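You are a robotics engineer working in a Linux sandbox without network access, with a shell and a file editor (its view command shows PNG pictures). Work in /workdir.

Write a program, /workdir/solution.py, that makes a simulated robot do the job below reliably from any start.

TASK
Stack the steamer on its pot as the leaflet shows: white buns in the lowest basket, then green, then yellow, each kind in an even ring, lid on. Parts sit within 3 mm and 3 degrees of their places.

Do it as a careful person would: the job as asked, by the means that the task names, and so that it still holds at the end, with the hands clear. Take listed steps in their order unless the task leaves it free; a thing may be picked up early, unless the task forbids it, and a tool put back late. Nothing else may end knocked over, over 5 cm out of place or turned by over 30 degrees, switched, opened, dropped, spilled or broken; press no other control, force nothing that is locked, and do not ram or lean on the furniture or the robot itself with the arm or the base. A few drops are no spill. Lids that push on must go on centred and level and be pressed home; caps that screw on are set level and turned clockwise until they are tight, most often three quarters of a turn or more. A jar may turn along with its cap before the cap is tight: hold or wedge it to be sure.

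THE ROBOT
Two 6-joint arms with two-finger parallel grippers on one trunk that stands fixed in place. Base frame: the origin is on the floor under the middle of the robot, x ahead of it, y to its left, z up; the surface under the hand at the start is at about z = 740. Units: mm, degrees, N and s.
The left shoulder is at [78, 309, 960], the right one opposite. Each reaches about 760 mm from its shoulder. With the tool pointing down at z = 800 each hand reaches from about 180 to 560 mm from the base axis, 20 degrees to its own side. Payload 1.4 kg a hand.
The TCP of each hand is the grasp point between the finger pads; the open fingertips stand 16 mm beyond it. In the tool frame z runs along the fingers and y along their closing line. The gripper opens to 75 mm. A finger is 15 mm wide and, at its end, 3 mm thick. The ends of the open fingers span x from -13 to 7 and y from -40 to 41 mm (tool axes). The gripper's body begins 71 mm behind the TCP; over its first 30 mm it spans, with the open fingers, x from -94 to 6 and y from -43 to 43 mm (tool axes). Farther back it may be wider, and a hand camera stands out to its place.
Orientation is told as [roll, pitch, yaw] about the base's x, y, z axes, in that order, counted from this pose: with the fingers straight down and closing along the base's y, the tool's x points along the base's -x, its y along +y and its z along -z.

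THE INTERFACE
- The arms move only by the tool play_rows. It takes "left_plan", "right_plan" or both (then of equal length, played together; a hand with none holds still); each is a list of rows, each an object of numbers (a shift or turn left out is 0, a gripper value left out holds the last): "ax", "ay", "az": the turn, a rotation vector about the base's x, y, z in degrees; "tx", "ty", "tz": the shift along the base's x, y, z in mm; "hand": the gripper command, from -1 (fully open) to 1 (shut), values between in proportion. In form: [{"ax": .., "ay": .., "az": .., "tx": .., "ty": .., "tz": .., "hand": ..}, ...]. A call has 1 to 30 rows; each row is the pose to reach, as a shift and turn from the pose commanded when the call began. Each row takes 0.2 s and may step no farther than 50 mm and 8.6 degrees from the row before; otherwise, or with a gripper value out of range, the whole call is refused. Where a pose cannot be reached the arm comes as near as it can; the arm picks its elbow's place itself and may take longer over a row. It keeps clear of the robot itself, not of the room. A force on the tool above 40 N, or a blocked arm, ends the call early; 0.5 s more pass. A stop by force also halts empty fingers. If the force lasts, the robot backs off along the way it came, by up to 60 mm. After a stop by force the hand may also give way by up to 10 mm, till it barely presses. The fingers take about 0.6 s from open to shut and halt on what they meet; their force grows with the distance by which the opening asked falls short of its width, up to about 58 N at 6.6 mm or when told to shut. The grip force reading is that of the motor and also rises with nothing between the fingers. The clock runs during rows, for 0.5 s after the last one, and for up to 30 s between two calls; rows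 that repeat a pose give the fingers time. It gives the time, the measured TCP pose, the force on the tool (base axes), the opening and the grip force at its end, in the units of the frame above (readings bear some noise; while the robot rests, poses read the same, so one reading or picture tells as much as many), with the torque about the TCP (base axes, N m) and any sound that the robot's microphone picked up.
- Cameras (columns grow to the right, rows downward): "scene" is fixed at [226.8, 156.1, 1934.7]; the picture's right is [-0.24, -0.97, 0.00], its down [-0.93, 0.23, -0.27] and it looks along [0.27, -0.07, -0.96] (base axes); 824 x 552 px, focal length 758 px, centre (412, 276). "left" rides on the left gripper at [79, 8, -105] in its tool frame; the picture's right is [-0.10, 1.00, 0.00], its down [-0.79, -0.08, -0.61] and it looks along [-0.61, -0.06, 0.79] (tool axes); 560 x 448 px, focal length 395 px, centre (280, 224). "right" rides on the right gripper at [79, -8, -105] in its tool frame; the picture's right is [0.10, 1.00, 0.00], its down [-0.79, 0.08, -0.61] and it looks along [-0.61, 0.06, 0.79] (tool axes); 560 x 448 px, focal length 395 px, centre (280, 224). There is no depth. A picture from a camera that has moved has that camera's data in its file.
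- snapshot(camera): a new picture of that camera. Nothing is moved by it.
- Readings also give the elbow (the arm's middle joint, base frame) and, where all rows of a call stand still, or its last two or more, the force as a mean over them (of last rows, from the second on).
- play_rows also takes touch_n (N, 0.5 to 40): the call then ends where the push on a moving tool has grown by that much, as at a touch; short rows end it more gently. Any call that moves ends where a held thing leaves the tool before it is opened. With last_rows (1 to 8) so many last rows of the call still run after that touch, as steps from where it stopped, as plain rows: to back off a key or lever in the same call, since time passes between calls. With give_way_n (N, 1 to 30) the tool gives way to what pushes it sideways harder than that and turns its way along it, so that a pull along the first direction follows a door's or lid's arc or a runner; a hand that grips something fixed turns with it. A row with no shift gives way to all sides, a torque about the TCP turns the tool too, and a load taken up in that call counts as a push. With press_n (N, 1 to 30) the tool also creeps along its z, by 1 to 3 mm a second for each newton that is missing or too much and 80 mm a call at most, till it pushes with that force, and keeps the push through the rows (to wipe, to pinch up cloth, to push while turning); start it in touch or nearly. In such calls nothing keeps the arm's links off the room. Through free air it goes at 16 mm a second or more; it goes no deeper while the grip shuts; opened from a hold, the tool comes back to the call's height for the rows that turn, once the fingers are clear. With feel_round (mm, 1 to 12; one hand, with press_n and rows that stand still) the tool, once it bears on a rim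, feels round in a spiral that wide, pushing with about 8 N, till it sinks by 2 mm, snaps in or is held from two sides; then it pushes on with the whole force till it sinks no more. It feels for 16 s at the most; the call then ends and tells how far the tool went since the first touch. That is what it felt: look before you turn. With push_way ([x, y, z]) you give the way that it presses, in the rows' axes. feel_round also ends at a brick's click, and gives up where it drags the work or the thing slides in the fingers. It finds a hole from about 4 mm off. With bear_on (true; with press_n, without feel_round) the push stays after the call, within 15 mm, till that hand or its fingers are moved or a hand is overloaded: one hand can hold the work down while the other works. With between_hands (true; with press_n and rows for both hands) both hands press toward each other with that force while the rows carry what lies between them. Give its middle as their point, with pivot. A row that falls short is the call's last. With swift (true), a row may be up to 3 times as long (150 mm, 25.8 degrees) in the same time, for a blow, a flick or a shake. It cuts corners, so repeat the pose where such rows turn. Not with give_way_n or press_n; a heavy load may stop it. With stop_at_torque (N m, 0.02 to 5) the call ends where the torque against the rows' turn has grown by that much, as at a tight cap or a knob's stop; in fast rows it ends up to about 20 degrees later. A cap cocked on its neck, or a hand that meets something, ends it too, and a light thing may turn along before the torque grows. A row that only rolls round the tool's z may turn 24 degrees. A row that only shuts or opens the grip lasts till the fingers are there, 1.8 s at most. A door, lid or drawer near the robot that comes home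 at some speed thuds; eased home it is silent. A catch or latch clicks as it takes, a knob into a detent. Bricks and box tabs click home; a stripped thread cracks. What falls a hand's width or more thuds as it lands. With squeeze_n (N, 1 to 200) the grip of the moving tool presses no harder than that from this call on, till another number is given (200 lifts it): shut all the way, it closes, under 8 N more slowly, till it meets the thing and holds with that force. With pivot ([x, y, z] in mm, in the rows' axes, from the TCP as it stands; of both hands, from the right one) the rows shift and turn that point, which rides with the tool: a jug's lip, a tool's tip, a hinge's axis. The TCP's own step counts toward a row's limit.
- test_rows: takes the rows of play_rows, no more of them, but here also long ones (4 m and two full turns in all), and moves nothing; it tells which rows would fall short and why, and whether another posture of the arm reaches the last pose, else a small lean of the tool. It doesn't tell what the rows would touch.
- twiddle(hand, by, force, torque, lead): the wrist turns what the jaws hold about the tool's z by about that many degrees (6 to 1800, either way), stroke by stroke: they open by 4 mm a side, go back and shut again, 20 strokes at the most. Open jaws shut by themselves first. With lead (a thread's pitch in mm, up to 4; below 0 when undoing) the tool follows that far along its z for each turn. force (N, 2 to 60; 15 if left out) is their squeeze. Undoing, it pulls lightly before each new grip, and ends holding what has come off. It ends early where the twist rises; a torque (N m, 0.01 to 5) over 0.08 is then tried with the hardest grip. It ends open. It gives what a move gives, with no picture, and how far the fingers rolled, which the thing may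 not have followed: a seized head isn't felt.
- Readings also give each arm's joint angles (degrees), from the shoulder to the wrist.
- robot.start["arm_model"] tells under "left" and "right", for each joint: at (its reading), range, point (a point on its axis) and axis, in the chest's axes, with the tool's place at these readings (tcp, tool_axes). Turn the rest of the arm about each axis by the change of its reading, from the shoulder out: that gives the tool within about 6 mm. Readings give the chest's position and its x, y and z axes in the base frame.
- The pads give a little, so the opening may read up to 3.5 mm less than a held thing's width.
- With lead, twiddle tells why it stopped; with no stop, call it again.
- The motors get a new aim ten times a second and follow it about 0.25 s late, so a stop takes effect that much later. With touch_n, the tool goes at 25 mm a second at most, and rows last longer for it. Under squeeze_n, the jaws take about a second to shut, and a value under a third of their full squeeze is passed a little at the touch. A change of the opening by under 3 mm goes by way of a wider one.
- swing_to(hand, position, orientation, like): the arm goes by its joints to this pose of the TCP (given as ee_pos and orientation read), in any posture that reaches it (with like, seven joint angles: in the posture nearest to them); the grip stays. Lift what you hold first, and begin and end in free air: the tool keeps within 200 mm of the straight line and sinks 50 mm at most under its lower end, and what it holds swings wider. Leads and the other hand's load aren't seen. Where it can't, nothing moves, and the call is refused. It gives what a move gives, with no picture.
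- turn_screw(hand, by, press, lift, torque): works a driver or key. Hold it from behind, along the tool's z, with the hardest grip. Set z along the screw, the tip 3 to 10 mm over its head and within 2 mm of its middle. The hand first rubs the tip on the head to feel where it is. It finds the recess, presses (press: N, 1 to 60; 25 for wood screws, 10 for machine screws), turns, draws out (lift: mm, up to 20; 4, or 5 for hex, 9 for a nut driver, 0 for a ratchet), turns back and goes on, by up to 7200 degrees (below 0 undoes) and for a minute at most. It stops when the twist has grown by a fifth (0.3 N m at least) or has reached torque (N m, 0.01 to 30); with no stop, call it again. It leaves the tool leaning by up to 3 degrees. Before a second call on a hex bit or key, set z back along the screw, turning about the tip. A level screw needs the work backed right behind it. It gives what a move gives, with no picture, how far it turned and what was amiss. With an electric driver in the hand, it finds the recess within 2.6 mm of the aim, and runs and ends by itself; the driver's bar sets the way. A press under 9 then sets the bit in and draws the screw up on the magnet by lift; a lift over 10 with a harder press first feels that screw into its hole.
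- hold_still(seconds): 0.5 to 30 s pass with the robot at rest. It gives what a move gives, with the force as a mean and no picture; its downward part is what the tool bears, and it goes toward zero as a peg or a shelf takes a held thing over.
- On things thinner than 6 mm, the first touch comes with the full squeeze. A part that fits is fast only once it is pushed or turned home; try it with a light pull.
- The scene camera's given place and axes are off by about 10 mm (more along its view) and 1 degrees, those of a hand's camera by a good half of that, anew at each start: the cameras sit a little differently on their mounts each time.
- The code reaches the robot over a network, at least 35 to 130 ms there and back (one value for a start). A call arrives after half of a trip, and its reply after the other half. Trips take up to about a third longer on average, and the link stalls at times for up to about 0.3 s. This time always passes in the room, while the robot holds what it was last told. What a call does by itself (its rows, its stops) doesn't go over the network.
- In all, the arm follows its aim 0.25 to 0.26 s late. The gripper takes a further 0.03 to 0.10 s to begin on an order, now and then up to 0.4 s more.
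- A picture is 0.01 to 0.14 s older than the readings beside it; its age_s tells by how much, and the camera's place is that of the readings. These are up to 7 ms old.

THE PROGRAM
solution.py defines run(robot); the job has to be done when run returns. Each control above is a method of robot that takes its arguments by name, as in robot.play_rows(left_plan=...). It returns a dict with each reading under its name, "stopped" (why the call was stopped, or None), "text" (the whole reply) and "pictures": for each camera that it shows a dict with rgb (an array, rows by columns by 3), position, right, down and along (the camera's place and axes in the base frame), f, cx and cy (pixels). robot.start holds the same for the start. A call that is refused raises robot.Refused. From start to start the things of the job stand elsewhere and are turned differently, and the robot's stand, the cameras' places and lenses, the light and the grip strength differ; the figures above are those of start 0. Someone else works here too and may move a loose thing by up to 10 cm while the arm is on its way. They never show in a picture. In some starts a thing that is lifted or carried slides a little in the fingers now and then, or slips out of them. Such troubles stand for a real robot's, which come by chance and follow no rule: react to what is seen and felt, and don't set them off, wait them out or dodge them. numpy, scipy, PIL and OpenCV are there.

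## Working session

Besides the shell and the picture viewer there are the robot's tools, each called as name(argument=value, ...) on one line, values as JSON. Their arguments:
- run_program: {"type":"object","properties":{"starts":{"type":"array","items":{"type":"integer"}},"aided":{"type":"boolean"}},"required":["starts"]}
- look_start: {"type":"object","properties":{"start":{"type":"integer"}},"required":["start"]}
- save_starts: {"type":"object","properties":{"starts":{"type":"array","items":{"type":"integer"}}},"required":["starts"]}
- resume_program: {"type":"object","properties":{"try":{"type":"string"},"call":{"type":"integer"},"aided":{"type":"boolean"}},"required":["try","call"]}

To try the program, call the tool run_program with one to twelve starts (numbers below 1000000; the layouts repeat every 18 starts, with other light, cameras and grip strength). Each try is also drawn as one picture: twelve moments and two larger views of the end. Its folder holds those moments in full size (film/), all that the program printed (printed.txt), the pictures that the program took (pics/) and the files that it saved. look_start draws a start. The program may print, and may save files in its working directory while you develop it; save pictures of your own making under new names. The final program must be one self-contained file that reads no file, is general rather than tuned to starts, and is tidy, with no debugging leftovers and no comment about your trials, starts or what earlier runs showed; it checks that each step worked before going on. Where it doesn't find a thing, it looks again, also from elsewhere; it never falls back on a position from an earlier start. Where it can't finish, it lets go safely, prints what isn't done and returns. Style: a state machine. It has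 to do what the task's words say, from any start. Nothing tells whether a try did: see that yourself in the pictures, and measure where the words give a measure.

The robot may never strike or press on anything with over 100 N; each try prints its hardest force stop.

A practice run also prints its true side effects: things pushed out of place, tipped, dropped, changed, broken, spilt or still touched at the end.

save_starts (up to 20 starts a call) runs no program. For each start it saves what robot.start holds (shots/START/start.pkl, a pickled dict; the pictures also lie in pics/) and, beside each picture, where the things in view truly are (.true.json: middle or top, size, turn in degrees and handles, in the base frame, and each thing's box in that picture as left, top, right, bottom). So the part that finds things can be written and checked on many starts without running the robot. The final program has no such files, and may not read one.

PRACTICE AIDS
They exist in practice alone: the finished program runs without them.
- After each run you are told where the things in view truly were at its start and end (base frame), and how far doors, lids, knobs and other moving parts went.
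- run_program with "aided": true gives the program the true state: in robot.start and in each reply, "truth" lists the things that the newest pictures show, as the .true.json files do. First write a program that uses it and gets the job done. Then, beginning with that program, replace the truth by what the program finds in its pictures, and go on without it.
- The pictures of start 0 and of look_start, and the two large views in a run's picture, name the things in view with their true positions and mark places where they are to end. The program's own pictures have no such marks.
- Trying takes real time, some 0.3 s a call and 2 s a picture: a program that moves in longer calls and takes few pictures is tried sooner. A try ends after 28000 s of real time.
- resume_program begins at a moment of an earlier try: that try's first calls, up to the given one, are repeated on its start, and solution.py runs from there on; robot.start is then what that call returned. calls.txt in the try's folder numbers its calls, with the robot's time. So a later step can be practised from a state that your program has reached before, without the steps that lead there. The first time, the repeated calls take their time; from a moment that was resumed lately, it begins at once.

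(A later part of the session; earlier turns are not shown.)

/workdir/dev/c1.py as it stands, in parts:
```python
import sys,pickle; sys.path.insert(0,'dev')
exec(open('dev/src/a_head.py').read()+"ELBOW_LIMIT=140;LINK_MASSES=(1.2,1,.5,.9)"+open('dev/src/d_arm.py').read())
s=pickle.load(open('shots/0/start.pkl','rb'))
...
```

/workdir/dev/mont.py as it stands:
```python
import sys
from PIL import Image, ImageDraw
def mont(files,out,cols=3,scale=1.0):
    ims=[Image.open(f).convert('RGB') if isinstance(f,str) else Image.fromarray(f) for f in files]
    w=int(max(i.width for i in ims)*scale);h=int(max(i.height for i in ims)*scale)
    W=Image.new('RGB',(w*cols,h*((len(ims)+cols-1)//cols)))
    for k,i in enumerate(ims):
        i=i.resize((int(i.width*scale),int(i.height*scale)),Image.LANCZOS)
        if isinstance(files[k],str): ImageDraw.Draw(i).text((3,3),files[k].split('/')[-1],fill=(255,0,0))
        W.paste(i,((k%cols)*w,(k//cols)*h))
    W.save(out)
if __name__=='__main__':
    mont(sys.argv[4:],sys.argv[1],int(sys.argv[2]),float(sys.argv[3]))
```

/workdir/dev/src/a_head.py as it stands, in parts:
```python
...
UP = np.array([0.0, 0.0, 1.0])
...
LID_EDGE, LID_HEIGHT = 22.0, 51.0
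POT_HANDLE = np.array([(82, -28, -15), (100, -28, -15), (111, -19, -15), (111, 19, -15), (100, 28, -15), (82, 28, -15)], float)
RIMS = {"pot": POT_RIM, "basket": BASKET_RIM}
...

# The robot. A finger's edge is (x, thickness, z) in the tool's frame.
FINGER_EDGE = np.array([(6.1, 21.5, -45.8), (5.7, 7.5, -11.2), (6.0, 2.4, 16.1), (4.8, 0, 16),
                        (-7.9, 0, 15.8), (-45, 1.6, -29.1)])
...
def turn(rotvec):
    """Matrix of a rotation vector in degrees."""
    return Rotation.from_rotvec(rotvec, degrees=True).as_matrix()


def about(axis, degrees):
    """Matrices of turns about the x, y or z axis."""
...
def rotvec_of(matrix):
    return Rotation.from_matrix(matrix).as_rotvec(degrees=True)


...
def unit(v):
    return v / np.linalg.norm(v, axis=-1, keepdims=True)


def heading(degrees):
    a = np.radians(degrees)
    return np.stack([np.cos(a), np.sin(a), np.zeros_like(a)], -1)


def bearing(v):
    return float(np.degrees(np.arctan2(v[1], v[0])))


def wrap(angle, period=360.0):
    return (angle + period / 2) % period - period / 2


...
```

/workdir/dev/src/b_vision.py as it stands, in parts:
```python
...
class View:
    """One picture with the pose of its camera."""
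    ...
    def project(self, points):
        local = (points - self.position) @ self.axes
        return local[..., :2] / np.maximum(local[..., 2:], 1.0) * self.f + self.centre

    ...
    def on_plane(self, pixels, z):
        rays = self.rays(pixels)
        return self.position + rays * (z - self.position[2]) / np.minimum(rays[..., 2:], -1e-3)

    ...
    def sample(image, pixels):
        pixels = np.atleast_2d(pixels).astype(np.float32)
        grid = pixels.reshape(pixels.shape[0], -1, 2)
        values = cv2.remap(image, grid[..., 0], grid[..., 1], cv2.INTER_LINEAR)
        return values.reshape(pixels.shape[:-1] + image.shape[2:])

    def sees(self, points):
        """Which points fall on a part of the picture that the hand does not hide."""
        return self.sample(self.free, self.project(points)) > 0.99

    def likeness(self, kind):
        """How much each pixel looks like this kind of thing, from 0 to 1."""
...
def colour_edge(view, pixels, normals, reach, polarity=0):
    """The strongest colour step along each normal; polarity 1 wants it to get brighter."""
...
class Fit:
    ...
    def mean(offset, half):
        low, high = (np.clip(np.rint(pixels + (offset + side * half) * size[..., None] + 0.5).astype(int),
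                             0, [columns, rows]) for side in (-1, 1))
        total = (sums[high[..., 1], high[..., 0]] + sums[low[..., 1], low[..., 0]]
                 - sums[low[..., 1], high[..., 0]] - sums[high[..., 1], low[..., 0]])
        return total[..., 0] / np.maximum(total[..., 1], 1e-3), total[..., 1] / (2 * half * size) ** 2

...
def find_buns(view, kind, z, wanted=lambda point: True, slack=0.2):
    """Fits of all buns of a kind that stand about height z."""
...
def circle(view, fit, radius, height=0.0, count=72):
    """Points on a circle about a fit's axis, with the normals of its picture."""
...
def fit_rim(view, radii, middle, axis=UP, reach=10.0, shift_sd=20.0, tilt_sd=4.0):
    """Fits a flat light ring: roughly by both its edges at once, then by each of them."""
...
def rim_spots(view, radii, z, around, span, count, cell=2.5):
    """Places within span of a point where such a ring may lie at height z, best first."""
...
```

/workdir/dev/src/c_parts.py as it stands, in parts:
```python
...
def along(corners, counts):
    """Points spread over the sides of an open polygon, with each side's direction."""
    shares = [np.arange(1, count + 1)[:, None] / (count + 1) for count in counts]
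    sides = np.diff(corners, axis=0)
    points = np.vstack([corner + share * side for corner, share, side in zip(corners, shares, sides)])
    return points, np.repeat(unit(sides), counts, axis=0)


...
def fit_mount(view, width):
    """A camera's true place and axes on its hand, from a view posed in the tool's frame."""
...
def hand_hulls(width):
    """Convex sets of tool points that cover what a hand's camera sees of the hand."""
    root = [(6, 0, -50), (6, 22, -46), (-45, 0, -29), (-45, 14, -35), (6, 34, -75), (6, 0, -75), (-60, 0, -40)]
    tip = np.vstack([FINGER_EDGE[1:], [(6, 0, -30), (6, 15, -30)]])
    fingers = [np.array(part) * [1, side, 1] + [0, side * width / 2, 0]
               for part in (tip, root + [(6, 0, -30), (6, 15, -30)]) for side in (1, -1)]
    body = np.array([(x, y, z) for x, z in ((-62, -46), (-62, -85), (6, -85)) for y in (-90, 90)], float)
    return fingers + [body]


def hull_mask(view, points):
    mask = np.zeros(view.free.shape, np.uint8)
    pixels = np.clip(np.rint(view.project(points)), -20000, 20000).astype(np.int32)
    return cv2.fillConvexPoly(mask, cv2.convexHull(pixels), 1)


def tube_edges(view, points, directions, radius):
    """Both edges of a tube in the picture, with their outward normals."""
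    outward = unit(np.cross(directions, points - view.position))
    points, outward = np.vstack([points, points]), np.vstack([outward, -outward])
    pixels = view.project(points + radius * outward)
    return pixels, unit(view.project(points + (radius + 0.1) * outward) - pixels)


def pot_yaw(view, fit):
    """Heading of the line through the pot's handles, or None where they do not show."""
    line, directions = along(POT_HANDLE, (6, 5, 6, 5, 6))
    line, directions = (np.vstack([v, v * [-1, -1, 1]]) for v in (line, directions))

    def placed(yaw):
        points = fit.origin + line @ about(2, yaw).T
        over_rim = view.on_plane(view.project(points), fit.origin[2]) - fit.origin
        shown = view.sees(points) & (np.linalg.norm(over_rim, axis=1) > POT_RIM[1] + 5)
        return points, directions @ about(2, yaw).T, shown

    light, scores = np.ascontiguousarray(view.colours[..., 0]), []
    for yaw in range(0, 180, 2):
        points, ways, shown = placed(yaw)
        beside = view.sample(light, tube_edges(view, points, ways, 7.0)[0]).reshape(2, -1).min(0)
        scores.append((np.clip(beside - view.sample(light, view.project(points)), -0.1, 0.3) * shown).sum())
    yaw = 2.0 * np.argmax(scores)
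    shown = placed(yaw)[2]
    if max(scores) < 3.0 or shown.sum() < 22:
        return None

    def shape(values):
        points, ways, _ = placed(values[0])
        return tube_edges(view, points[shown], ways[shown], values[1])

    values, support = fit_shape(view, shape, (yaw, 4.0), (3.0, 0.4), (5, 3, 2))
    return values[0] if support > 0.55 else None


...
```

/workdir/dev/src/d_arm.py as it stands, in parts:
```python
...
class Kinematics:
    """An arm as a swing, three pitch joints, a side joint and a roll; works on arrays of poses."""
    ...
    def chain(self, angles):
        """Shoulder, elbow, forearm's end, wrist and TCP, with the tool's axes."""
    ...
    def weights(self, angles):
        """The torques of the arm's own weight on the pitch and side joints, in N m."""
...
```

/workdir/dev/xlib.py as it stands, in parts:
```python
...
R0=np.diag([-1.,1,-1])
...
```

View /workdir/dev/m.png

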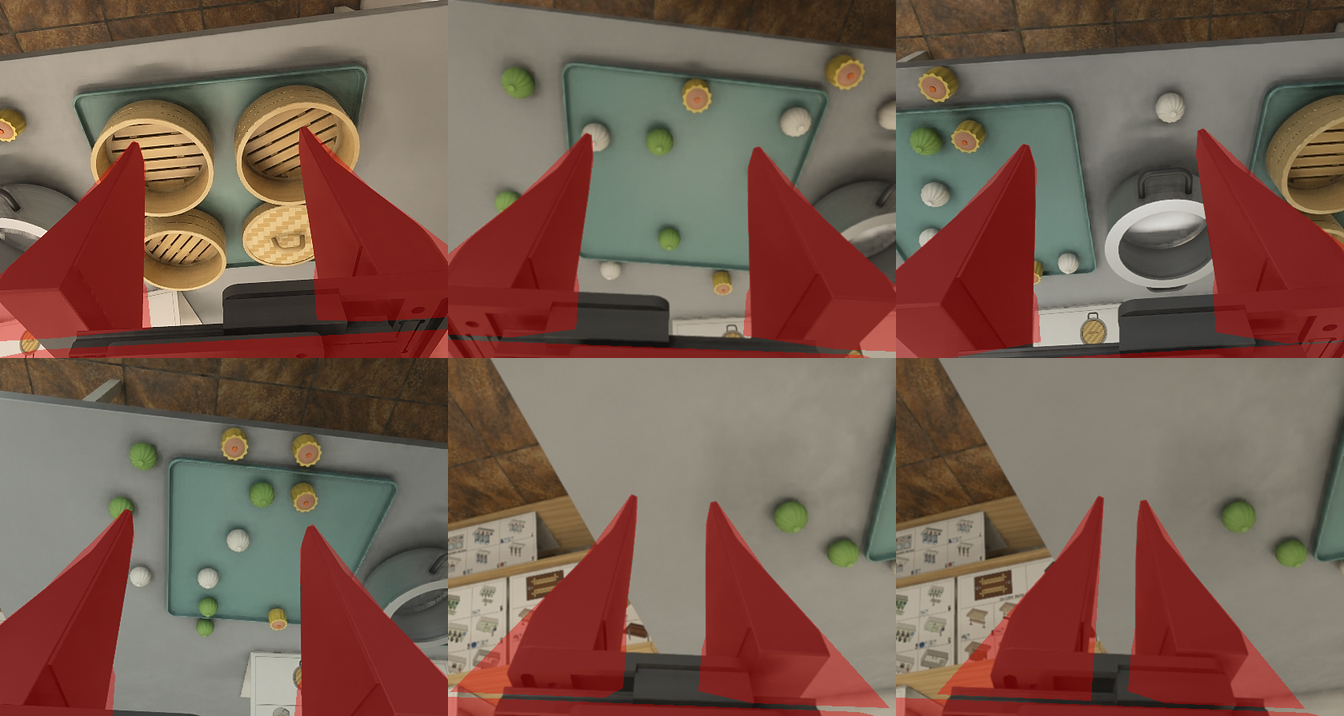

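```bash
cd /workdir; python3 - <<'E'
s=open('dev/src/c_parts.py').read()
a=s.index('    root = [');b=s.index('def hull_mask')
s=s[:a]+'''    waist = [(6, 7.5, -11), (6, 0, -11), (-30, 0, -11)]
    root = [(6, 22, -46), (6, 0, -46), (-45, 0, -29), (-45, 12, -35), (6, 26, -75), (6, 0, -75)]
    fingers = [np.vstack([part, waist]) * [1, side, 1] + [0, side * width / 2, 0]
               for part in (FINGER_EDGE[2:5], root) for side in (1, -1)]
    body = np.array([(x, y, z) for x, z in ((-62, -32), (-62, -85), (6, -85)) for y in (-90, 90)], float)
    return fingers + [body]


'''+s[b:]
open('dev/src/c_parts.py','w').write(s)
E
cat >> dev/src/d_arm.py <<'E'


class Belief:
    """A Kalman filter over the arms' errors and the places of the things."""

    def __init__(self):
        self.mean, self.cov = np.zeros(0), np.zeros((0, 0))

    def add(self, mean, spread):
        indices = len(self.mean) + np.arange(len(mean))
        self.mean, self.cov = np.r_[self.mean, mean], np.pad(self.cov, (0, len(mean)))
        self.loosen(indices, spread)
        return indices

    def loosen(self, indices, spread):
        self.cov[indices, indices] += np.square(spread)

    def fade(self, indices, kept, spread):
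        """Forgets part of what is known of errors that wander."""
        self.mean[indices] *= kept
        self.cov[indices] *= kept[:, None]
        self.cov[:, indices] *= kept
        self.loosen(indices, spread * np.sqrt(1 - kept ** 2))

    def correct(self, indices, misfit, noise, gate=np.inf):
        """Takes in a measurement unless its surprise, which is returned, passes the gate.

        misfit maps rows of the indexed values to rows of differences that should be zero.
        """
        start = values = self.mean[indices]
        nudges = np.vstack([np.zeros(len(indices)), 1e-3 * np.eye(len(indices))])
        for _ in range(2):
            rows = misfit(values + nudges)
            slopes = (rows[1:] - rows[0]).T / 1e-3
            error = rows[0] + slopes @ (start - values)
            shared = self.cov[:, indices] @ slopes.T
            weight = np.linalg.inv(slopes @ shared[indices] + noise)
            step = -shared @ weight @ error
            values = start + step[indices]
        surprise = float(error @ weight @ error)
        if surprise < gate:
            self.mean = self.mean + step
            self.cov = self.cov - shared @ weight @ shared.T
            self.cov = (self.cov + self.cov.T) / 2
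        return surprise


class ArmModel:
    """Where a tool truly is, given its joint readings and the believed errors.

    The errors are joint offsets, their wandering part, sag per N m, the mount's
    tilt and shift, and a twist of the tool.
    """

    WANDER = np.array([0.12, 0.12, 0.15, 0.2, 0.2, 0.2])

    def __init__(self, kinematics, belief, angles):
        self.kinematics, self.belief, self.angles_seen = kinematics, belief, angles
        self.indices = belief.add(np.r_[np.zeros(12), 0.1, 0.2, 0.7, 0.7, np.zeros(8)],
                                  np.r_[2.5, 2.5, 2.5, 3.5, 2.5, 2.5, self.WANDER, 0.1, 0.15, 0.5, 0.5,
                                        0.6, 1.0, 25, 25, 25, 0.6, 0.6, 0.6])
        read = kinematics.chain(angles)[0][-1]
        belief.correct(self.indices, lambda errors: self.tool(angles, errors)[0] - read, 12.0 ** 2 * np.eye(3))

    def arrive(self, angles):
        self.belief.fade(self.indices[6:12], np.exp(-(abs(angles - self.angles_seen) + 0.3) / 15), self.WANDER)
        self.angles_seen = angles

    @staticmethod
    def _frames(errors):
        return (about(0, errors[..., 16]) @ about(1, errors[..., 17]),
                about(0, errors[..., 21]) @ about(1, errors[..., 22]) @ about(2, errors[..., 23]))

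    def links(self, angles, errors=None):
        """The true points of the chain and the true axes of the tool."""
        errors = self.belief.mean[self.indices] if errors is None else errors
        true = angles + errors[..., :6] + errors[..., 6:12]
        true[..., 1:5] += errors[..., 12:16] * self.kinematics.weights(angles)
        points, axes = self.kinematics.chain(true)
        (tilt, twist), base = self._frames(errors), self.kinematics.base
        return base + (points - base) @ np.swapaxes(tilt, -1, -2) + errors[..., None, 18:21], tilt @ axes @ twist

    def tool(self, angles, errors=None):
        points, axes = self.links(angles, errors)
        return points[..., -1, :], axes

    def solve(self, position, axes):
        """The readings at which the tool truly has a pose, and the room left to reach and joint limits."""
        errors, kinematics = self.belief.mean[self.indices], self.kinematics
        tilt, twist = self._frames(errors)
        true, spare = kinematics.angles(kinematics.base + (position - errors[18:21] - kinematics.base) @ tilt,
                                        tilt.T @ axes @ twist.T)
        sagged = true - errors[:6] - errors[6:12]
        angles = sagged.copy()
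        for _ in range(2):
            angles[..., 1:5] = sagged[..., 1:5] - errors[12:16] * kinematics.weights(angles)
        room = np.minimum(angles - kinematics.limits[:, 0], kinematics.limits[:, 1] - angles)
        return angles, np.minimum(spare, room.min(-1))
E
cat > dev/t3.py <<'E'
import sys,pickle,time,os; sys.path.insert(0,'dev')
exec(''.join(open(f'dev/src/{n}.py').read() for n in ('a_head','b_vision','c_parts','d_arm')))
from mont import mont
def toolpose(o,h): return np.array(o[h+'_ee_pos']),Rotation.from_euler('xyz',o[h+'_orientation'],degrees=True).as_matrix()@TOOL_DOWN
NM={'white':'pork bun','green':'spinach bun','yellow':'open dumpling','pot':'steamer pot','basket':'bamboo basket'}
def detect(v):
    out=[]
    for k in OUTLINES: out+=[(k,f) for f in find_buns(v,k,742)]
    for k,rad,z in (('pot',POT_RIM,815),('basket',BASKET_RIM,798)):
        c=v.on_plane(np.array([280,150.]),z); fs=[]
        for s in rim_spots(v,rad,z,c,300,6):
            f=fit_rim(v,rad,s,reach=14)
            if f.support>.6 and f.seen>.5 and abs(f.origin[2]-z)<35:
                P=circle(v,f,np.mean(rad))[0];bam=v.sample(v.likeness('bamboo'),v.project(P))[v.sees(P)].mean()
                if (bam>.5)==(k=='basket'): fs.append(f)
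        fs.sort(key=lambda f:-f.support*f.seen);keep=[]
        for f in fs:
            if all(np.linalg.norm(f.origin-g.origin)>60 for g in keep): keep.append(f)
        out+=[(k,f) for f in keep]
    return out
def measure(v,f,n):
    cov=np.linalg.inv(f.information+np.diag([1e-4]*3+[1.]*3))[:n,:n] if n==6 else np.linalg.inv(f.information[:3,:3]+1e-4*np.eye(3))
    return (f.origin-v.position)@v.axes,f.axis@v.axes,np.kron(np.eye(n//3),v.axes.T)@cov@np.kron(np.eye(n//3),v.axes)
if __name__=='__main__':
  res={}
  for s in (0,4,11):
    L=pickle.load(open(f'runs/006_start{s}/log.pkl','rb'));st=pickle.load(open(f'shots/{s}/start.pkl','rb'))
    for h in HANDS:
        v=View(st['pictures'][h]);p,R=toolpose(st,h);v.position=(v.position-p)@R;v.axes=R.T@v.axes;mp,mR,_=fit_mount(v,75.1)
        O=[o for t,o,c in L if t==f'snap {h} cal'];G=np.median([View(o['pictures'][h]).grey for o in O],0).astype(np.float32)
        B=Belief();K=Kinematics(st['arm_model'][h],np.array(st['chest position']));A=ArmModel(K,B,K.angles(p,R)[0]);D=[];Y={'pot':[],'basket':[]};HS=[]
        for o in O:
            a=K.angles(*toolpose(o,h))[0];A.arrive(a);p,R=A.tool(a);v=View(o['pictures'][h],G);v.position=p+R@mp;v.axes=R@mR
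            v.free=1-cv2.dilate(np.max([hull_mask(v,p+P@R.T) for P in hand_hulls(75.1)],0),np.ones((7,7))).astype(np.float32);v.free[[0,-1]]=0;v.free[:,[0,-1]]=0
            obs=[]
            for k,f in detect(v):
                c=[t for t in o['truth'] if t['name']==NM[k]]
                if not c: continue
                X=[np.r_[t['centre'][:2],t['foot_top_z'][0]+MIDDLES[k]] for t in c];d=[np.linalg.norm(x-f.origin) for x in X];j=np.argmin(d)
                if d[j]>(45 if len(D)<1 else 20): continue
                m,ax,cov=measure(v,f,3 if k in OUTLINES else 6);obs.append((k,X[j],m,ax,cov,f.support,f.seen))
                if k in RIMS:
                    y=(pot_yaw if k=='pot' else slat_yaw)(v,f)
                    Y[k].append(np.nan if y is None else wrap(y-c[j]['yaw']-90,180))
                def mis(e):
                    p,R=A.tool(a,e);return np.einsum('ni,nij->nj',X[j]-p-R@mp,R@mR)-m
                B.correct(A.indices,mis,cov[:3,:3]+.3*np.eye(3)+np.outer(m,m)*.01**2,30)
            D.append((a,obs))
        res[s,h]=(K.__dict__,mp,mR,D)
        print(s,h,[len(d[1]) for d in D]);print(B.mean.round(1).tolist())
        for k in Y: print('  ',k,np.round(Y[k],1).tolist())
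  pickle.dump(res,open('dev/obs.pkl','wb'))
E
time python3 dev/t3.py
```

```text
0 left [5, 6, 3, 5, 5, 4, 6, 3, 3, 8, 6, 9, 4, 2, 5, 3, 3, 3, 6, 2, 7, 1, 4, 5]
[-0.4, 0.5, -1.0, 0.2, -1.6, -0.0, -0.0, 0.1, 0.0, -0.0, 0.0, -0.0, 0.1, 0.2, 0.7, 1.0, -0.1, -1.2, 0.1, -2.6, -1.6, -0.1, -0.2, 0.2]
   pot [0.8, nan, nan, 0.8, 0.7, nan, nan, 1.1, -1.1, nan, 1.5, nan, -1.8, -1.0, 1.1, nan, nan, nan]
   basket [0.2, nan, 0.2, 0.2, 0.3, 0.0, 0.1, nan, nan, nan, nan, 0.1, 0.2, nan, 0.4, 0.1, nan, nan, nan, 0.0, 0.1, 0.3, nan, 0.3]
0 right [6, 4, 6, 6, 7, 7, 5, 7, 5, 6, 9, 4, 6, 5, 7, 5, 7, 9, 7, 6, 5, 6, 4, 6]
[-0.3, 0.2, -0.4, 5.0, -1.3, -1.1, 0.0, -0.0, -0.0, -0.0, -0.1, -0.0, 0.0, 0.3, 0.9, 1.0, 0.1, -0.9, 23.6, 0.2, -4.6, 0.0, -0.2, 0.1]
   pot [nan, nan, nan, nan]
   basket []
4 left [6, 6, 5, 9, 2, 8, 1, 5, 7, 2, 4, 7, 3, 4, 8, 2, 1, 1, 5, 3, 1, 7, 5, 2]
[0.1, 0.3, -0.2, -0.7, 0.2, -0.2, -0.0, -0.0, 0.0, -0.1, 0.1, 0.0, 0.0, 0.1, 0.8, 0.9, -0.0, -0.8, -1.7, 0.5, 1.0, 0.1, 0.0, 0.3]
   pot [nan, nan, nan, nan, -1.6, nan, nan, nan, nan, nan, nan, nan, -2.2, nan, nan]
   basket [0.6, 0.7, 0.7, 1.1, nan, 0.8, 0.7, 0.6, 0.6, nan, 0.9, 0.6, 0.9, 0.8, 0.6, nan, 0.9, 0.7]
4 right [6, 6, 6, 5, 5, 5, 7, 5, 9, 7, 6, 6, 4, 5, 7, 9, 6, 4, 5, 8, 4, 6, 5, 5]
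[0.4, 0.3, -0.1, -1.9, 1.7, 0.5, 0.1, 0.0, 0.0, -0.0, 0.0, 0.0, 0.1, 0.2, 0.5, 1.1, 0.2, -1.6, -5.3, 2.5, -0.6, 0.1, 0.0, 0.1]
   pot [nan, nan, nan, nan, nan, nan, nan, nan, 3.5, nan, nan]
   basket []
11 left [7, 3, 3, 5, 6, 4, 5, 8, 3, 8, 3, 3, 2, 5, 2, 2, 3, 7, 5, 6, 6, 3, 1, 2]
[0.2, -1.0, 0.4, -1.1, 1.1, -2.3, -0.0, 0.0, 0.0, 0.0, 0.0, 0.1, 0.1, 0.1, 0.7, 1.0, 0.1, -0.5, -1.0, 2.1, -0.2, -0.3, -0.1, 0.0]
   pot [nan, nan, nan, nan, 1.4, nan, nan, -1.9, nan, nan, nan, nan, nan, -2.1]
   basket [0.3, 0.4, 0.2, nan, 0.1, -0.1, nan, 0.1, nan, nan, nan, nan, nan, nan, 0.2, 0.2, 0.2, 0.3, 0.2, 0.1, 0.3, 0.0, 0.1, -0.2]
11 right [5, 5, 10, 8, 6, 9, 4, 5, 6, 6, 8, 5, 5, 9, 5, 8, 9, 5, 6, 7, 4, 7, 6, 6]
[-0.4, 0.5, 0.3, -2.5, -2.0, -0.5, -0.0, 0.1, 0.1, 0.1, -0.0, 0.0, -0.1, 0.3, 0.4, 1.1, -0.2, -0.5, -2.7, -1.9, 5.1, 0.1, -0.2, 0.2]
   pot [nan, nan, nan, -1.3, nan]
   basket []
real	3m50.465s
user	3m36.502s
sys	0m2.150s
```

```bash
cd /workdir; cat > dev/t4.py <<'E'
from t3 import *
res=pickle.load(open('dev/obs.pkl','rb'));VV=[]
for s in (0,4,11):
  L=pickle.load(open(f'runs/006_start{s}/log.pkl','rb'))
  for h in HANDS:
    O=[o for t,o,c in L if t==f'snap {h} cal'];kd,mp,mR,D=res[s,h]
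    for o,(a,obs) in zip(O,D):
        for k,X,m,ax,cov,sup,seen in obs:
            if k=='pot' and seen>.7:
                v=View(o['pictures'][h]);p,R=toolpose(o,h);v.position=p+R@mp;v.axes=R@mR
                v.free=1-cv2.dilate(np.max([hull_mask(v,p+P@R.T) for P in hand_hulls(75.1)],0),np.ones((7,7))).astype(np.float32);v.free[[0,-1]]=0;v.free[:,[0,-1]]=0
                v.axes=turn(np.degrees(np.cross(v.axes@ax,UP)))@v.axes;v.position=-v.axes@m
                VV.append((s,v))
pickle.dump([(s,{k:x for k,x in v.__dict__.items()}) for s,v in VV],open('/tmp/potviews.pkl','wb'))
ims=[]
for s,v in VV:
    f=Fit([0,0,0],UP);u=v.project(np.array([-95,0,-15.]))
    if 50<u[0]<510 and 30<u[1]<200:
        y=pot_yaw(v,f) or 0;line,dr=along(POT_HANDLE,(6,5,6,5,6));line=line*[-1,-1,1]
        if abs(wrap(y,180))>20: y=0
        im=cv2.resize(v.rgb,None,fx=3,fy=3,interpolation=cv2.INTER_CUBIC).clip(0,255).astype(np.uint8)
        for q in tube_edges(v,line,dr,4)[0]: cv2.circle(im,tuple(np.rint(q*3+1).astype(int).tolist()),2,(255,0,0),-1)
        ims.append(cv2.getRectSubPix(im,(400,330),tuple((u*3).tolist())))
mont(ims[:12],'dev/m.png',4,1)
E
python3 dev/t4.py
```

```text
(no output)
```

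View /workdir/dev/m.png

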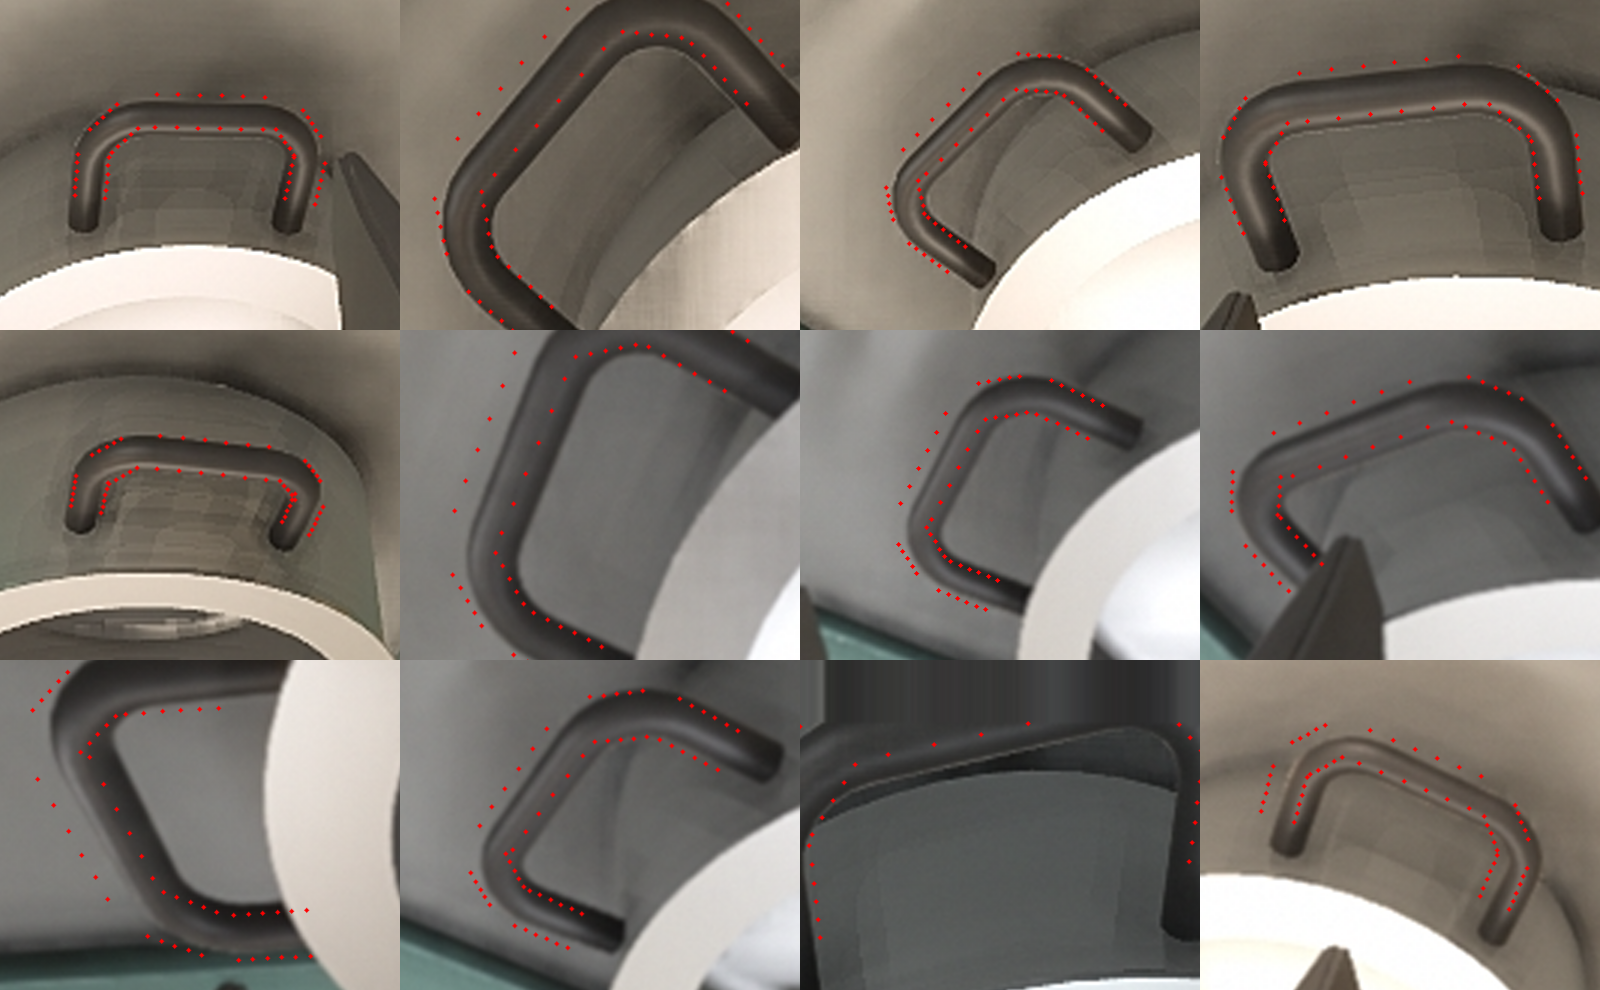

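```bash
cd /workdir; cat > dev/t5.py <<'E'
from t3 import *
from scipy.optimize import least_squares
VV=[]
for s,d in pickle.load(open('/tmp/potviews.pkl','rb')):
    v=View.__new__(View);v.__dict__=d;VV.append((s,v))
def loop(reach,half,corner,start,n=7):
    a=np.linspace(0,90,n)[1:-1]
    leg=np.linspace(start,reach-corner,6);bar=np.linspace(half-corner,0,4)[:-1]
    P=np.vstack([np.c_[leg,np.full(6,half)],np.array([reach-corner,half-corner])+corner*heading(90-a)[:,:2],np.c_[np.full(3,reach),bar]])
    T=np.vstack([np.tile([1,0],(6,1)),heading(-a)[:,:2],np.tile([0,-1],(3,1))])
    return np.vstack([P,P*[1,-1]]),np.vstack([T,T*[1,-1]])
def shape(v,g,yaw):
    P,T=loop(g[0],g[1],g[2],80);P=np.c_[P,np.full(len(P),g[3])];T=np.c_[T,np.zeros(len(T))]
    P=np.vstack([P,P*[-1,-1,1]])@about(2,yaw).T;T=np.vstack([T,T*[-1,-1,1]])@about(2,yaw).T
    rim=np.linalg.norm(v.on_plane(v.project(P),0),axis=1)
    far=((P[:,:2]@unit(v.position[:2]))<0)
    return *tube_edges(v,P,T,g[4]),np.tile(v.sees(P)&(rim>86),2)
g=np.array([111,28,12,-13,4.]);Y=np.zeros(len(VV))
for reach in (6,4,3,2,2):
    M=[]
    for (s,v),y in zip(VV,Y):
        u,n,ok=shape(v,g,y);o,q=colour_edge(v,u,n,reach,1);M.append((u+o[:,None]*n,n,q*ok))
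    def f(z): return np.r_[np.concatenate([((shape(v,z[:5],y)[0]-u)*n).sum(1)*q for (s,v),y,(u,n,q) in zip(VV,z[5:],M)]),z[5:]*.5]
    r=least_squares(f,np.r_[g,Y],loss='cauchy',f_scale=max(.6,reach/4),max_nfev=8);g,Y=r.x[:5],r.x[5:];print(g.round(2))
print([(s,round(y,1),int(m[2].sum())) for (s,v),y,m in zip(VV,Y.tolist(),M)])
E
python3 dev/t5.py
```

```text
[108.16  27.78  13.48 -16.62   4.  ]
[107.81  27.89  14.07 -17.24   4.16]
[107.79  27.91  14.15 -17.23   4.16]
[107.81  27.91  14.16 -17.17   4.17]
[107.81  27.9   14.17 -17.16   4.17]
[(0, 0.7, 55), (0, 0.7, 57), (0, 5.1, 38), (0, 0.3, 55), (0, 0.3, 56), (0, 0.5, 28), (0, 0.5, 41), (0, 0.5, 13), (0, -0.3, 8), (4, 0.4, 32), (4, 0.2, 70), (4, 0.1, 56), (4, 0.1, 49), (4, -0.1, 30), (4, 0.2, 41), (4, 0.2, 48), (4, 0.3, 48), (4, 0.1, 68), (4, -0.1, 55), (4, 0.2, 17), (4, 0.9, 38), (4, 0.9, 26), (4, 0.3, 50), (4, 0.5, 63), (4, 0.9, 90), (4, 1.2, 50), (4, 0.6, 78), (4, 0.3, 42), (11, -2.5, 54), (11, -2.4, 49), (11, 1.1, 30), (11, 2.2, 27), (11, 1.5, 39), (11, 1.0, 37), (11, 1.6, 18), (11, 3.2, 27), (11, 2.0, 21), (11, 1.1, 22)]
```

```bash
cd /workdir; cat > dev/t6.py <<'E'
# tune the filter on recorded sightings with true landmarks
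from t3 import *
res=pickle.load(open('dev/obs.pkl','rb'))
def run(wander,scale,floor,verbose=False,tl=.1):
    ll=0;P=[];S={k:[] for k in NM};RG={k:[] for k in NM};TI=[]
    for (s,h),(kd,mp,mR,D) in res.items():
        K=Kinematics.__new__(Kinematics);K.__dict__=kd;B=Belief();ArmModel.WANDER=np.array(wander);A=ArmModel(K,B,D[0][0]);LM={}
        for i,(a,obs) in enumerate(D):
            A.arrive(a);p0,R0=A.tool(a)
            for k,X,m,ax,cov,sup,seen in sorted(obs,key=lambda o:o[0] in OUTLINES):
                if seen<.7 or sup<.65: continue
                key=tuple(X)
                if key not in LM: LM[key]=B.add(X,[.3,.3,.2])
                def mis(e):
                    p,R=A.tool(a,e[:,:24]);C=R@mR;d=np.einsum('ni,nij->nj',e[:,24:]-p-R@mp,C)-m
                    return d if k in OUTLINES else np.c_[d,np.cross(ax,C[:,2])]
                N=cov.copy();N[:3,:3]+=floor**2*np.eye(3)+np.outer(m,m)*(scale if k in OUTLINES else .002)**2
                if k not in OUTLINES: N[3:,3:]+=np.radians(tl)**2*np.eye(3)
                idx=np.r_[A.indices,LM[key]];e0=mis(B.mean[idx][None])[0]
                sp=B.correct(idx,mis,N,40)
                if i>3:
                    S[k].append(sp);RG[k].append(100*e0[:3]@m/(m@m))
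                    if k not in OUTLINES: TI.append(np.degrees(np.linalg.norm(e0[3:]-ax*(ax@e0[3:]))))
            p1,R1=A.tool(a)
            if i>3: P.append(np.r_[p1-p0,rotvec_of(R1@R0.T)])
    print(wander,scale,floor,'jump',np.sqrt(np.mean(np.square(P),0)).round(2),{k:np.percentile(S[k],[50,90,98]).round(1).tolist() for k in S})
    if verbose: print({k:np.percentile(RG[k],[5,25,50,75,95]).round(2).tolist() for k in RG},np.percentile(TI,[50,90]))
run([.12,.12,.15,.2,.2,.2],.006,.2,True)
run([.06,.06,.08,.1,.1,.1],.006,.2)
run([.25,.25,.25,.3,.3,.3],.006,.2)
run([.12,.12,.15,.2,.2,.2],.003,.1)
E
python3 dev/t6.py
```

```text
[0.12, 0.12, 0.15, 0.2, 0.2, 0.2] 0.006 0.2 jump [0.96 0.96 1.15 0.22 0.23 0.13] {'white': [0.7, 2.5, 7.3], 'green': [1.0, 3.1, 6.5], 'yellow': [0.8, 2.2, 3.6], 'pot': [1.2, 3.3, 23.7], 'basket': [1.2, 2.5, 3.4]}
{'white': [-2.33, -0.82, -0.26, 0.12, 0.72], 'green': [-1.24, -0.2, 0.42, 1.09, 2.06], 'yellow': [-1.11, -0.46, 0.29, 0.61, 1.03], 'pot': [-0.28, 0.05, 0.12, 0.25, 0.43], 'basket': [-0.5, -0.33, -0.14, -0.07, 0.16]} [0.19315662 0.46026051]
[0.06, 0.06, 0.08, 0.1, 0.1, 0.1] 0.006 0.2 jump [0.59 0.68 0.38 0.15 0.14 0.1 ] {'white': [1.1, 4.4, 7.8], 'green': [1.2, 3.7, 8.9], 'yellow': [1.0, 2.8, 4.7], 'pot': [2.1, 7.6, 29.0], 'basket': [2.1, 3.6, 8.1]}
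[0.25, 0.25, 0.25, 0.3, 0.3, 0.3] 0.006 0.2 jump [0.97 0.99 1.15 0.22 0.23 0.14] {'white': [0.4, 2.0, 4.8], 'green': [0.8, 3.1, 6.3], 'yellow': [0.9, 2.1, 2.7], 'pot': [0.6, 1.4, 17.6], 'basket': [0.8, 1.6, 2.2]}
[0.12, 0.12, 0.15, 0.2, 0.2, 0.2] 0.003 0.1 jump [0.96 0.98 1.15 0.22 0.23 0.13] {'white': [0.8, 2.9, 8.0], 'green': [1.1, 3.7, 7.2], 'yellow': [1.0, 2.7, 4.3], 'pot': [1.3, 3.6, 23.9], 'basket': [1.4, 2.7, 3.5]}
```

```bash
cd /workdir; python3 - <<'E'
s=open('dev/src/a_head.py').read()
a=s.index('POT_HANDLE =');b=s.index('RIMS =')
s=s[:a]+'''POT_HANDLE_DROP, POT_HANDLE_TUBE = 17.2, 4.2
POT_HANDLE = dict(start=80.0, reach=107.8, half=27.9, corner=14.2)
WAISTS = {"white": 10.0, "green": 10.0, "yellow": 15.0}
'''+s[b:]
s=s.replace('''
# The robot.''','''
# The leaflet: each basket's kind of bun, their number and their ring's radius.
LAYERS = (("white", 5, 38.2), ("green", 5, 38.2), ("yellow", 4, 34.8))

# The robot.''')
open('dev/src/a_head.py','w').write(s)
s=open('dev/src/c_parts.py').read()
s=s.replace('''def pot_yaw(view, fit):''','''def bow(start, reach, half, corner):
    """The middle line of a U-shaped handle that reaches along x, with its directions."""
    bends = np.arange(15, 90, 15.0)
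    points = np.vstack([np.linspace([start, half, 0], [reach - corner, half, 0], 6),
                        [reach - corner, half - corner, 0] + corner * heading(90 - bends),
                        np.linspace([reach, half - corner, 0], [reach, 0, 0], 4)[:-1]])
    ways = heading(-np.r_[np.zeros(6), bends, np.full(3, 90.0)])
    return [np.vstack([v, v * [1, -1, 1]]) for v in (points, ways)]


def pot_yaw(view, fit):''')
s=s.replace('''    line, directions = along(POT_HANDLE, (6, 5, 6, 5, 6))
    line, directions = (np.vstack([v, v * [-1, -1, 1]]) for v in (line, directions))
''','''    line, directions = (np.vstack([v, v * [-1, -1, 1]]) for v in bow(**POT_HANDLE))
''')
s=s.replace("points = fit.origin + line @ about(2, yaw).T","points = fit.origin + line @ about(2, yaw).T - POT_HANDLE_DROP * UP")
s=s.replace("(yaw, 4.0), (3.0, 0.4)","(yaw, POT_HANDLE_TUBE), (3.0, 0.2)")
s=s.replace("max(scores) < 3.0 or shown.sum() < 22","max(scores) < 2.0 or shown.sum() < 20")
s=s.replace("support > 0.55 else None","support > 0.5 else None")
open('dev/src/c_parts.py','w').write(s)
s=open('dev/src/d_arm.py').read()
s=s.replace("[0.12, 0.12, 0.15, 0.2, 0.2, 0.2]","[0.07, 0.07, 0.09, 0.13, 0.13, 0.13]")
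open('dev/src/d_arm.py','w').write(s)
E
cat > dev/t7.py <<'E'
from t3 import *
out=[]
for s,d in pickle.load(open('/tmp/potviews.pkl','rb')):
    v=View.__new__(View);v.__dict__=d;y=pot_yaw(v,Fit([0,0,0],UP));out.append((s,None if y is None else round(float(wrap(y,180)),1),int(np.linalg.norm(v.position)),int(bearing(-v.position))))
print(out)
E
python3 dev/t7.py; grep -o '"steamer pot[^}]*' shots/{0,4,11}/pics/000_scene.true.json | cut -c1-150
```

```text
[(0, 0.7, 361, 12), (0, 0.7, 233, -15), (0, -4.3, 392, -27), (0, -2.9, 329, -28), (0, -2.8, 277, -8), (0, None, 283, -25), (0, 0.5, 376, 9), (0, None, 365, 72), (0, None, 432, 38), (4, None, 434, -61), (4, 0.3, 211, -33), (4, 0.1, 306, -45), (4, None, 271, -25), (4, None, 274, -39), (4, None, 183, -74), (4, 0.2, 210, -78), (4, 0.3, 202, -16), (4, 0.2, 431, -59), (4, -0.1, 273, -37), (4, None, 453, -60), (4, 0.8, 221, 8), (4, None, 347, 68), (4, 0.3, 364, 103), (4, 0.6, 404, 85), (4, 0.9, 451, 73), (4, 1.1, 404, 69), (4, 0.6, 451, 67), (4, 0.3, 384, 82), (11, -2.5, 348, -1), (11, -2.4, 362, 13), (11, -2.6, 234, -13), (11, -2.7, 395, -41), (11, -2.6, 331, -26), (11, -2.5, 276, -5), (11, None, 283, -23), (11, -2.5, 220, -49), (11, -2.8, 227, -57), (11, None, 358, 76)]
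shots/0/pics/000_scene.true.json:"steamer pot", "centre": [513.0, 140.0, 777.0], "size": [162.0, 231.0, 75.0], "yaw": -90.0, "tilt": 0, "foot_top_z": 
shots/4/pics/000_scene.true.json:"steamer pot", "centre": [430.0, 28.0, 777.0], "size": [162.0, 231.0, 75.0], "yaw": -90.0, "tilt": 0, "foot_top_z": [
shots/11/pics/000_scene.true.json:"steamer pot", "centre": [463.0, 190.0, 777.0], "size": [162.0, 231.0, 75.0], "yaw": -90.0, "tilt": 0, "foot_top_z":
```

```bash
cd /workdir; cat > dev/t7.py <<'E'
from t3 import *
for s in (0,4,11):
    L=pickle.load(open(f'runs/006_start{s}/log.pkl','rb'));last=None
    for i,(t,o,c) in enumerate(L):
        p=[(x['centre'],x['yaw']) for x in o.get('truth',[]) if 'pot' in x['name']]
        if p and p!=last: print(s,i,p);last=p
ims=[]
for s,d in pickle.load(open('/tmp/potviews.pkl','rb')):
    v=View.__new__(View);v.__dict__=d;y=pot_yaw(v,Fit([0,0,0],UP))
    u=v.project(np.array([-95,0,-15.]))
    if s!=4 and y is not None:
        line,dr=bow(**POT_HANDLE);Q=about(2,wrap(y,180)+180)
        im=cv2.resize(v.rgb,None,fx=2,fy=2,interpolation=cv2.INTER_CUBIC).clip(0,255).astype(np.uint8)
        for sg in (1,-1):
          for q in tube_edges(v,(line*[sg,sg,1])@Q.T-17.2*UP,dr@Q.T,4.2)[0]: cv2.circle(im,tuple(np.rint(q*2+.5).astype(int).tolist()),1,(255,0,0),-1)
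        im=cv2.getRectSubPix(im,(400,400),tuple((u*2+[0,70]).tolist()));cv2.putText(im,'%d %.1f'%(s,wrap(y,180)),(5,20),0,.7,(0,255,255));ims.append(im)
mont(ims[:12],'dev/m.png',4,1)
E
python3 dev/t7.py; tail -c 1500 runs/006_start11/printed.txt
```

```text
0 0 [([513.0, 140.0, 777.0], -90.0)]
4 0 [([430.0, 28.0, 777.0], -90.0)]
11 0 [([463.0, 190.0, 777.0], -90.0)]
t 83.8 cmd [404.1 -28.7 868.5] err [ 1.4 -0.4  2.2] [-0.1 -0.4 -0.4] F [-8.9, -6.9, -0.8] w 75.0 0.0 pics []
 right t 86.3 cmd [286.   86.1 872.3] err [ 0.8 -0.4  0.7] [ 0.5 -0.  -0.1] F [-1.2, -3.2, -0.9] w 75.0 0.0 pics []
 right t 88.0 cmd [ 296.9 -103.4  889.5] err [-0.6  0.1 -2. ] [-0.3 -0.1 -0.2] F [4.3, 5.2, 0.0] w 75.0 0.1 pics []
 right t 89.5 cmd [368.6 -84.9 871.7] err [-2.3 -0.5  0.5] [ 0.2 -0.1 -0.1] F [-7.3, -5.0, -1.3] w 75.0 0.0 pics []
 right t 91.0 cmd [440.4 -67.7 860.6] err [-1.   1.1 -1. ] [-0.2  0.2 -0.1] F [-3.4, -0.9, 0.5] w 75.0 0.0 pics []
 right t 93.1 cmd [ 382.3 -140.4  931. ] err [-0.7  0.6 -1.1] [-0.   0.5  0.2] F [-8.4, -2.6, -3.0] w 75.0 0.1 pics []
 right t 94.8 cmd [288.5  10.6 862.5] err [0.  1.4 2.7] [0.1 0.1 0.3] F [-2.4, -4.6, -0.4] w 75.0 0.0 pics []
 right t 96.5 cmd [344.3   6.4 899.7] err [-0.2  0.3  0.5] [-0.4 -0.2  0.3] F [-7.8, -6.2, -3.3] w 75.0 0.0 pics []
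 right t 97.7 cmd [367.8  18.  919.9] err [-0.4 -0.4  0.9] [0.  0.1 0.1] F [-6.2, -6.4, -2.1] w 75.0 0.0 pics []
 right t 100.4 cmd [ 279.2 -109.   874.9] err [-0.1  1.3  0.2] [-0.4  0.3 -0.2] F [2.3, 3.7, 0.0] w 75.0 0.1 pics []
 right t 101.9 cmd [ 385.9 -173.3  898.6] err [-1.2 -0.4  2.1] [ 0.3 -0.1  0.2] F [-8.1, -2.3, -2.0] w 75.0 0.1 pics []
 right t 103.6 cmd [385.1  45.9 889.7] err [-1.9 -0.2  1. ] [ 0.   0.3 -0.2] F [-9.4, -10.4, -3.0] w 75.0 0.0 pics []
 right t 105.5 cmd [415.6 -73.5 887.4] err [ 0.2  1.6 -2.2] [-0.2  0.2  0.2] F [2.5, 0.3, -0.6] w 75.0 0.1 pics []
```

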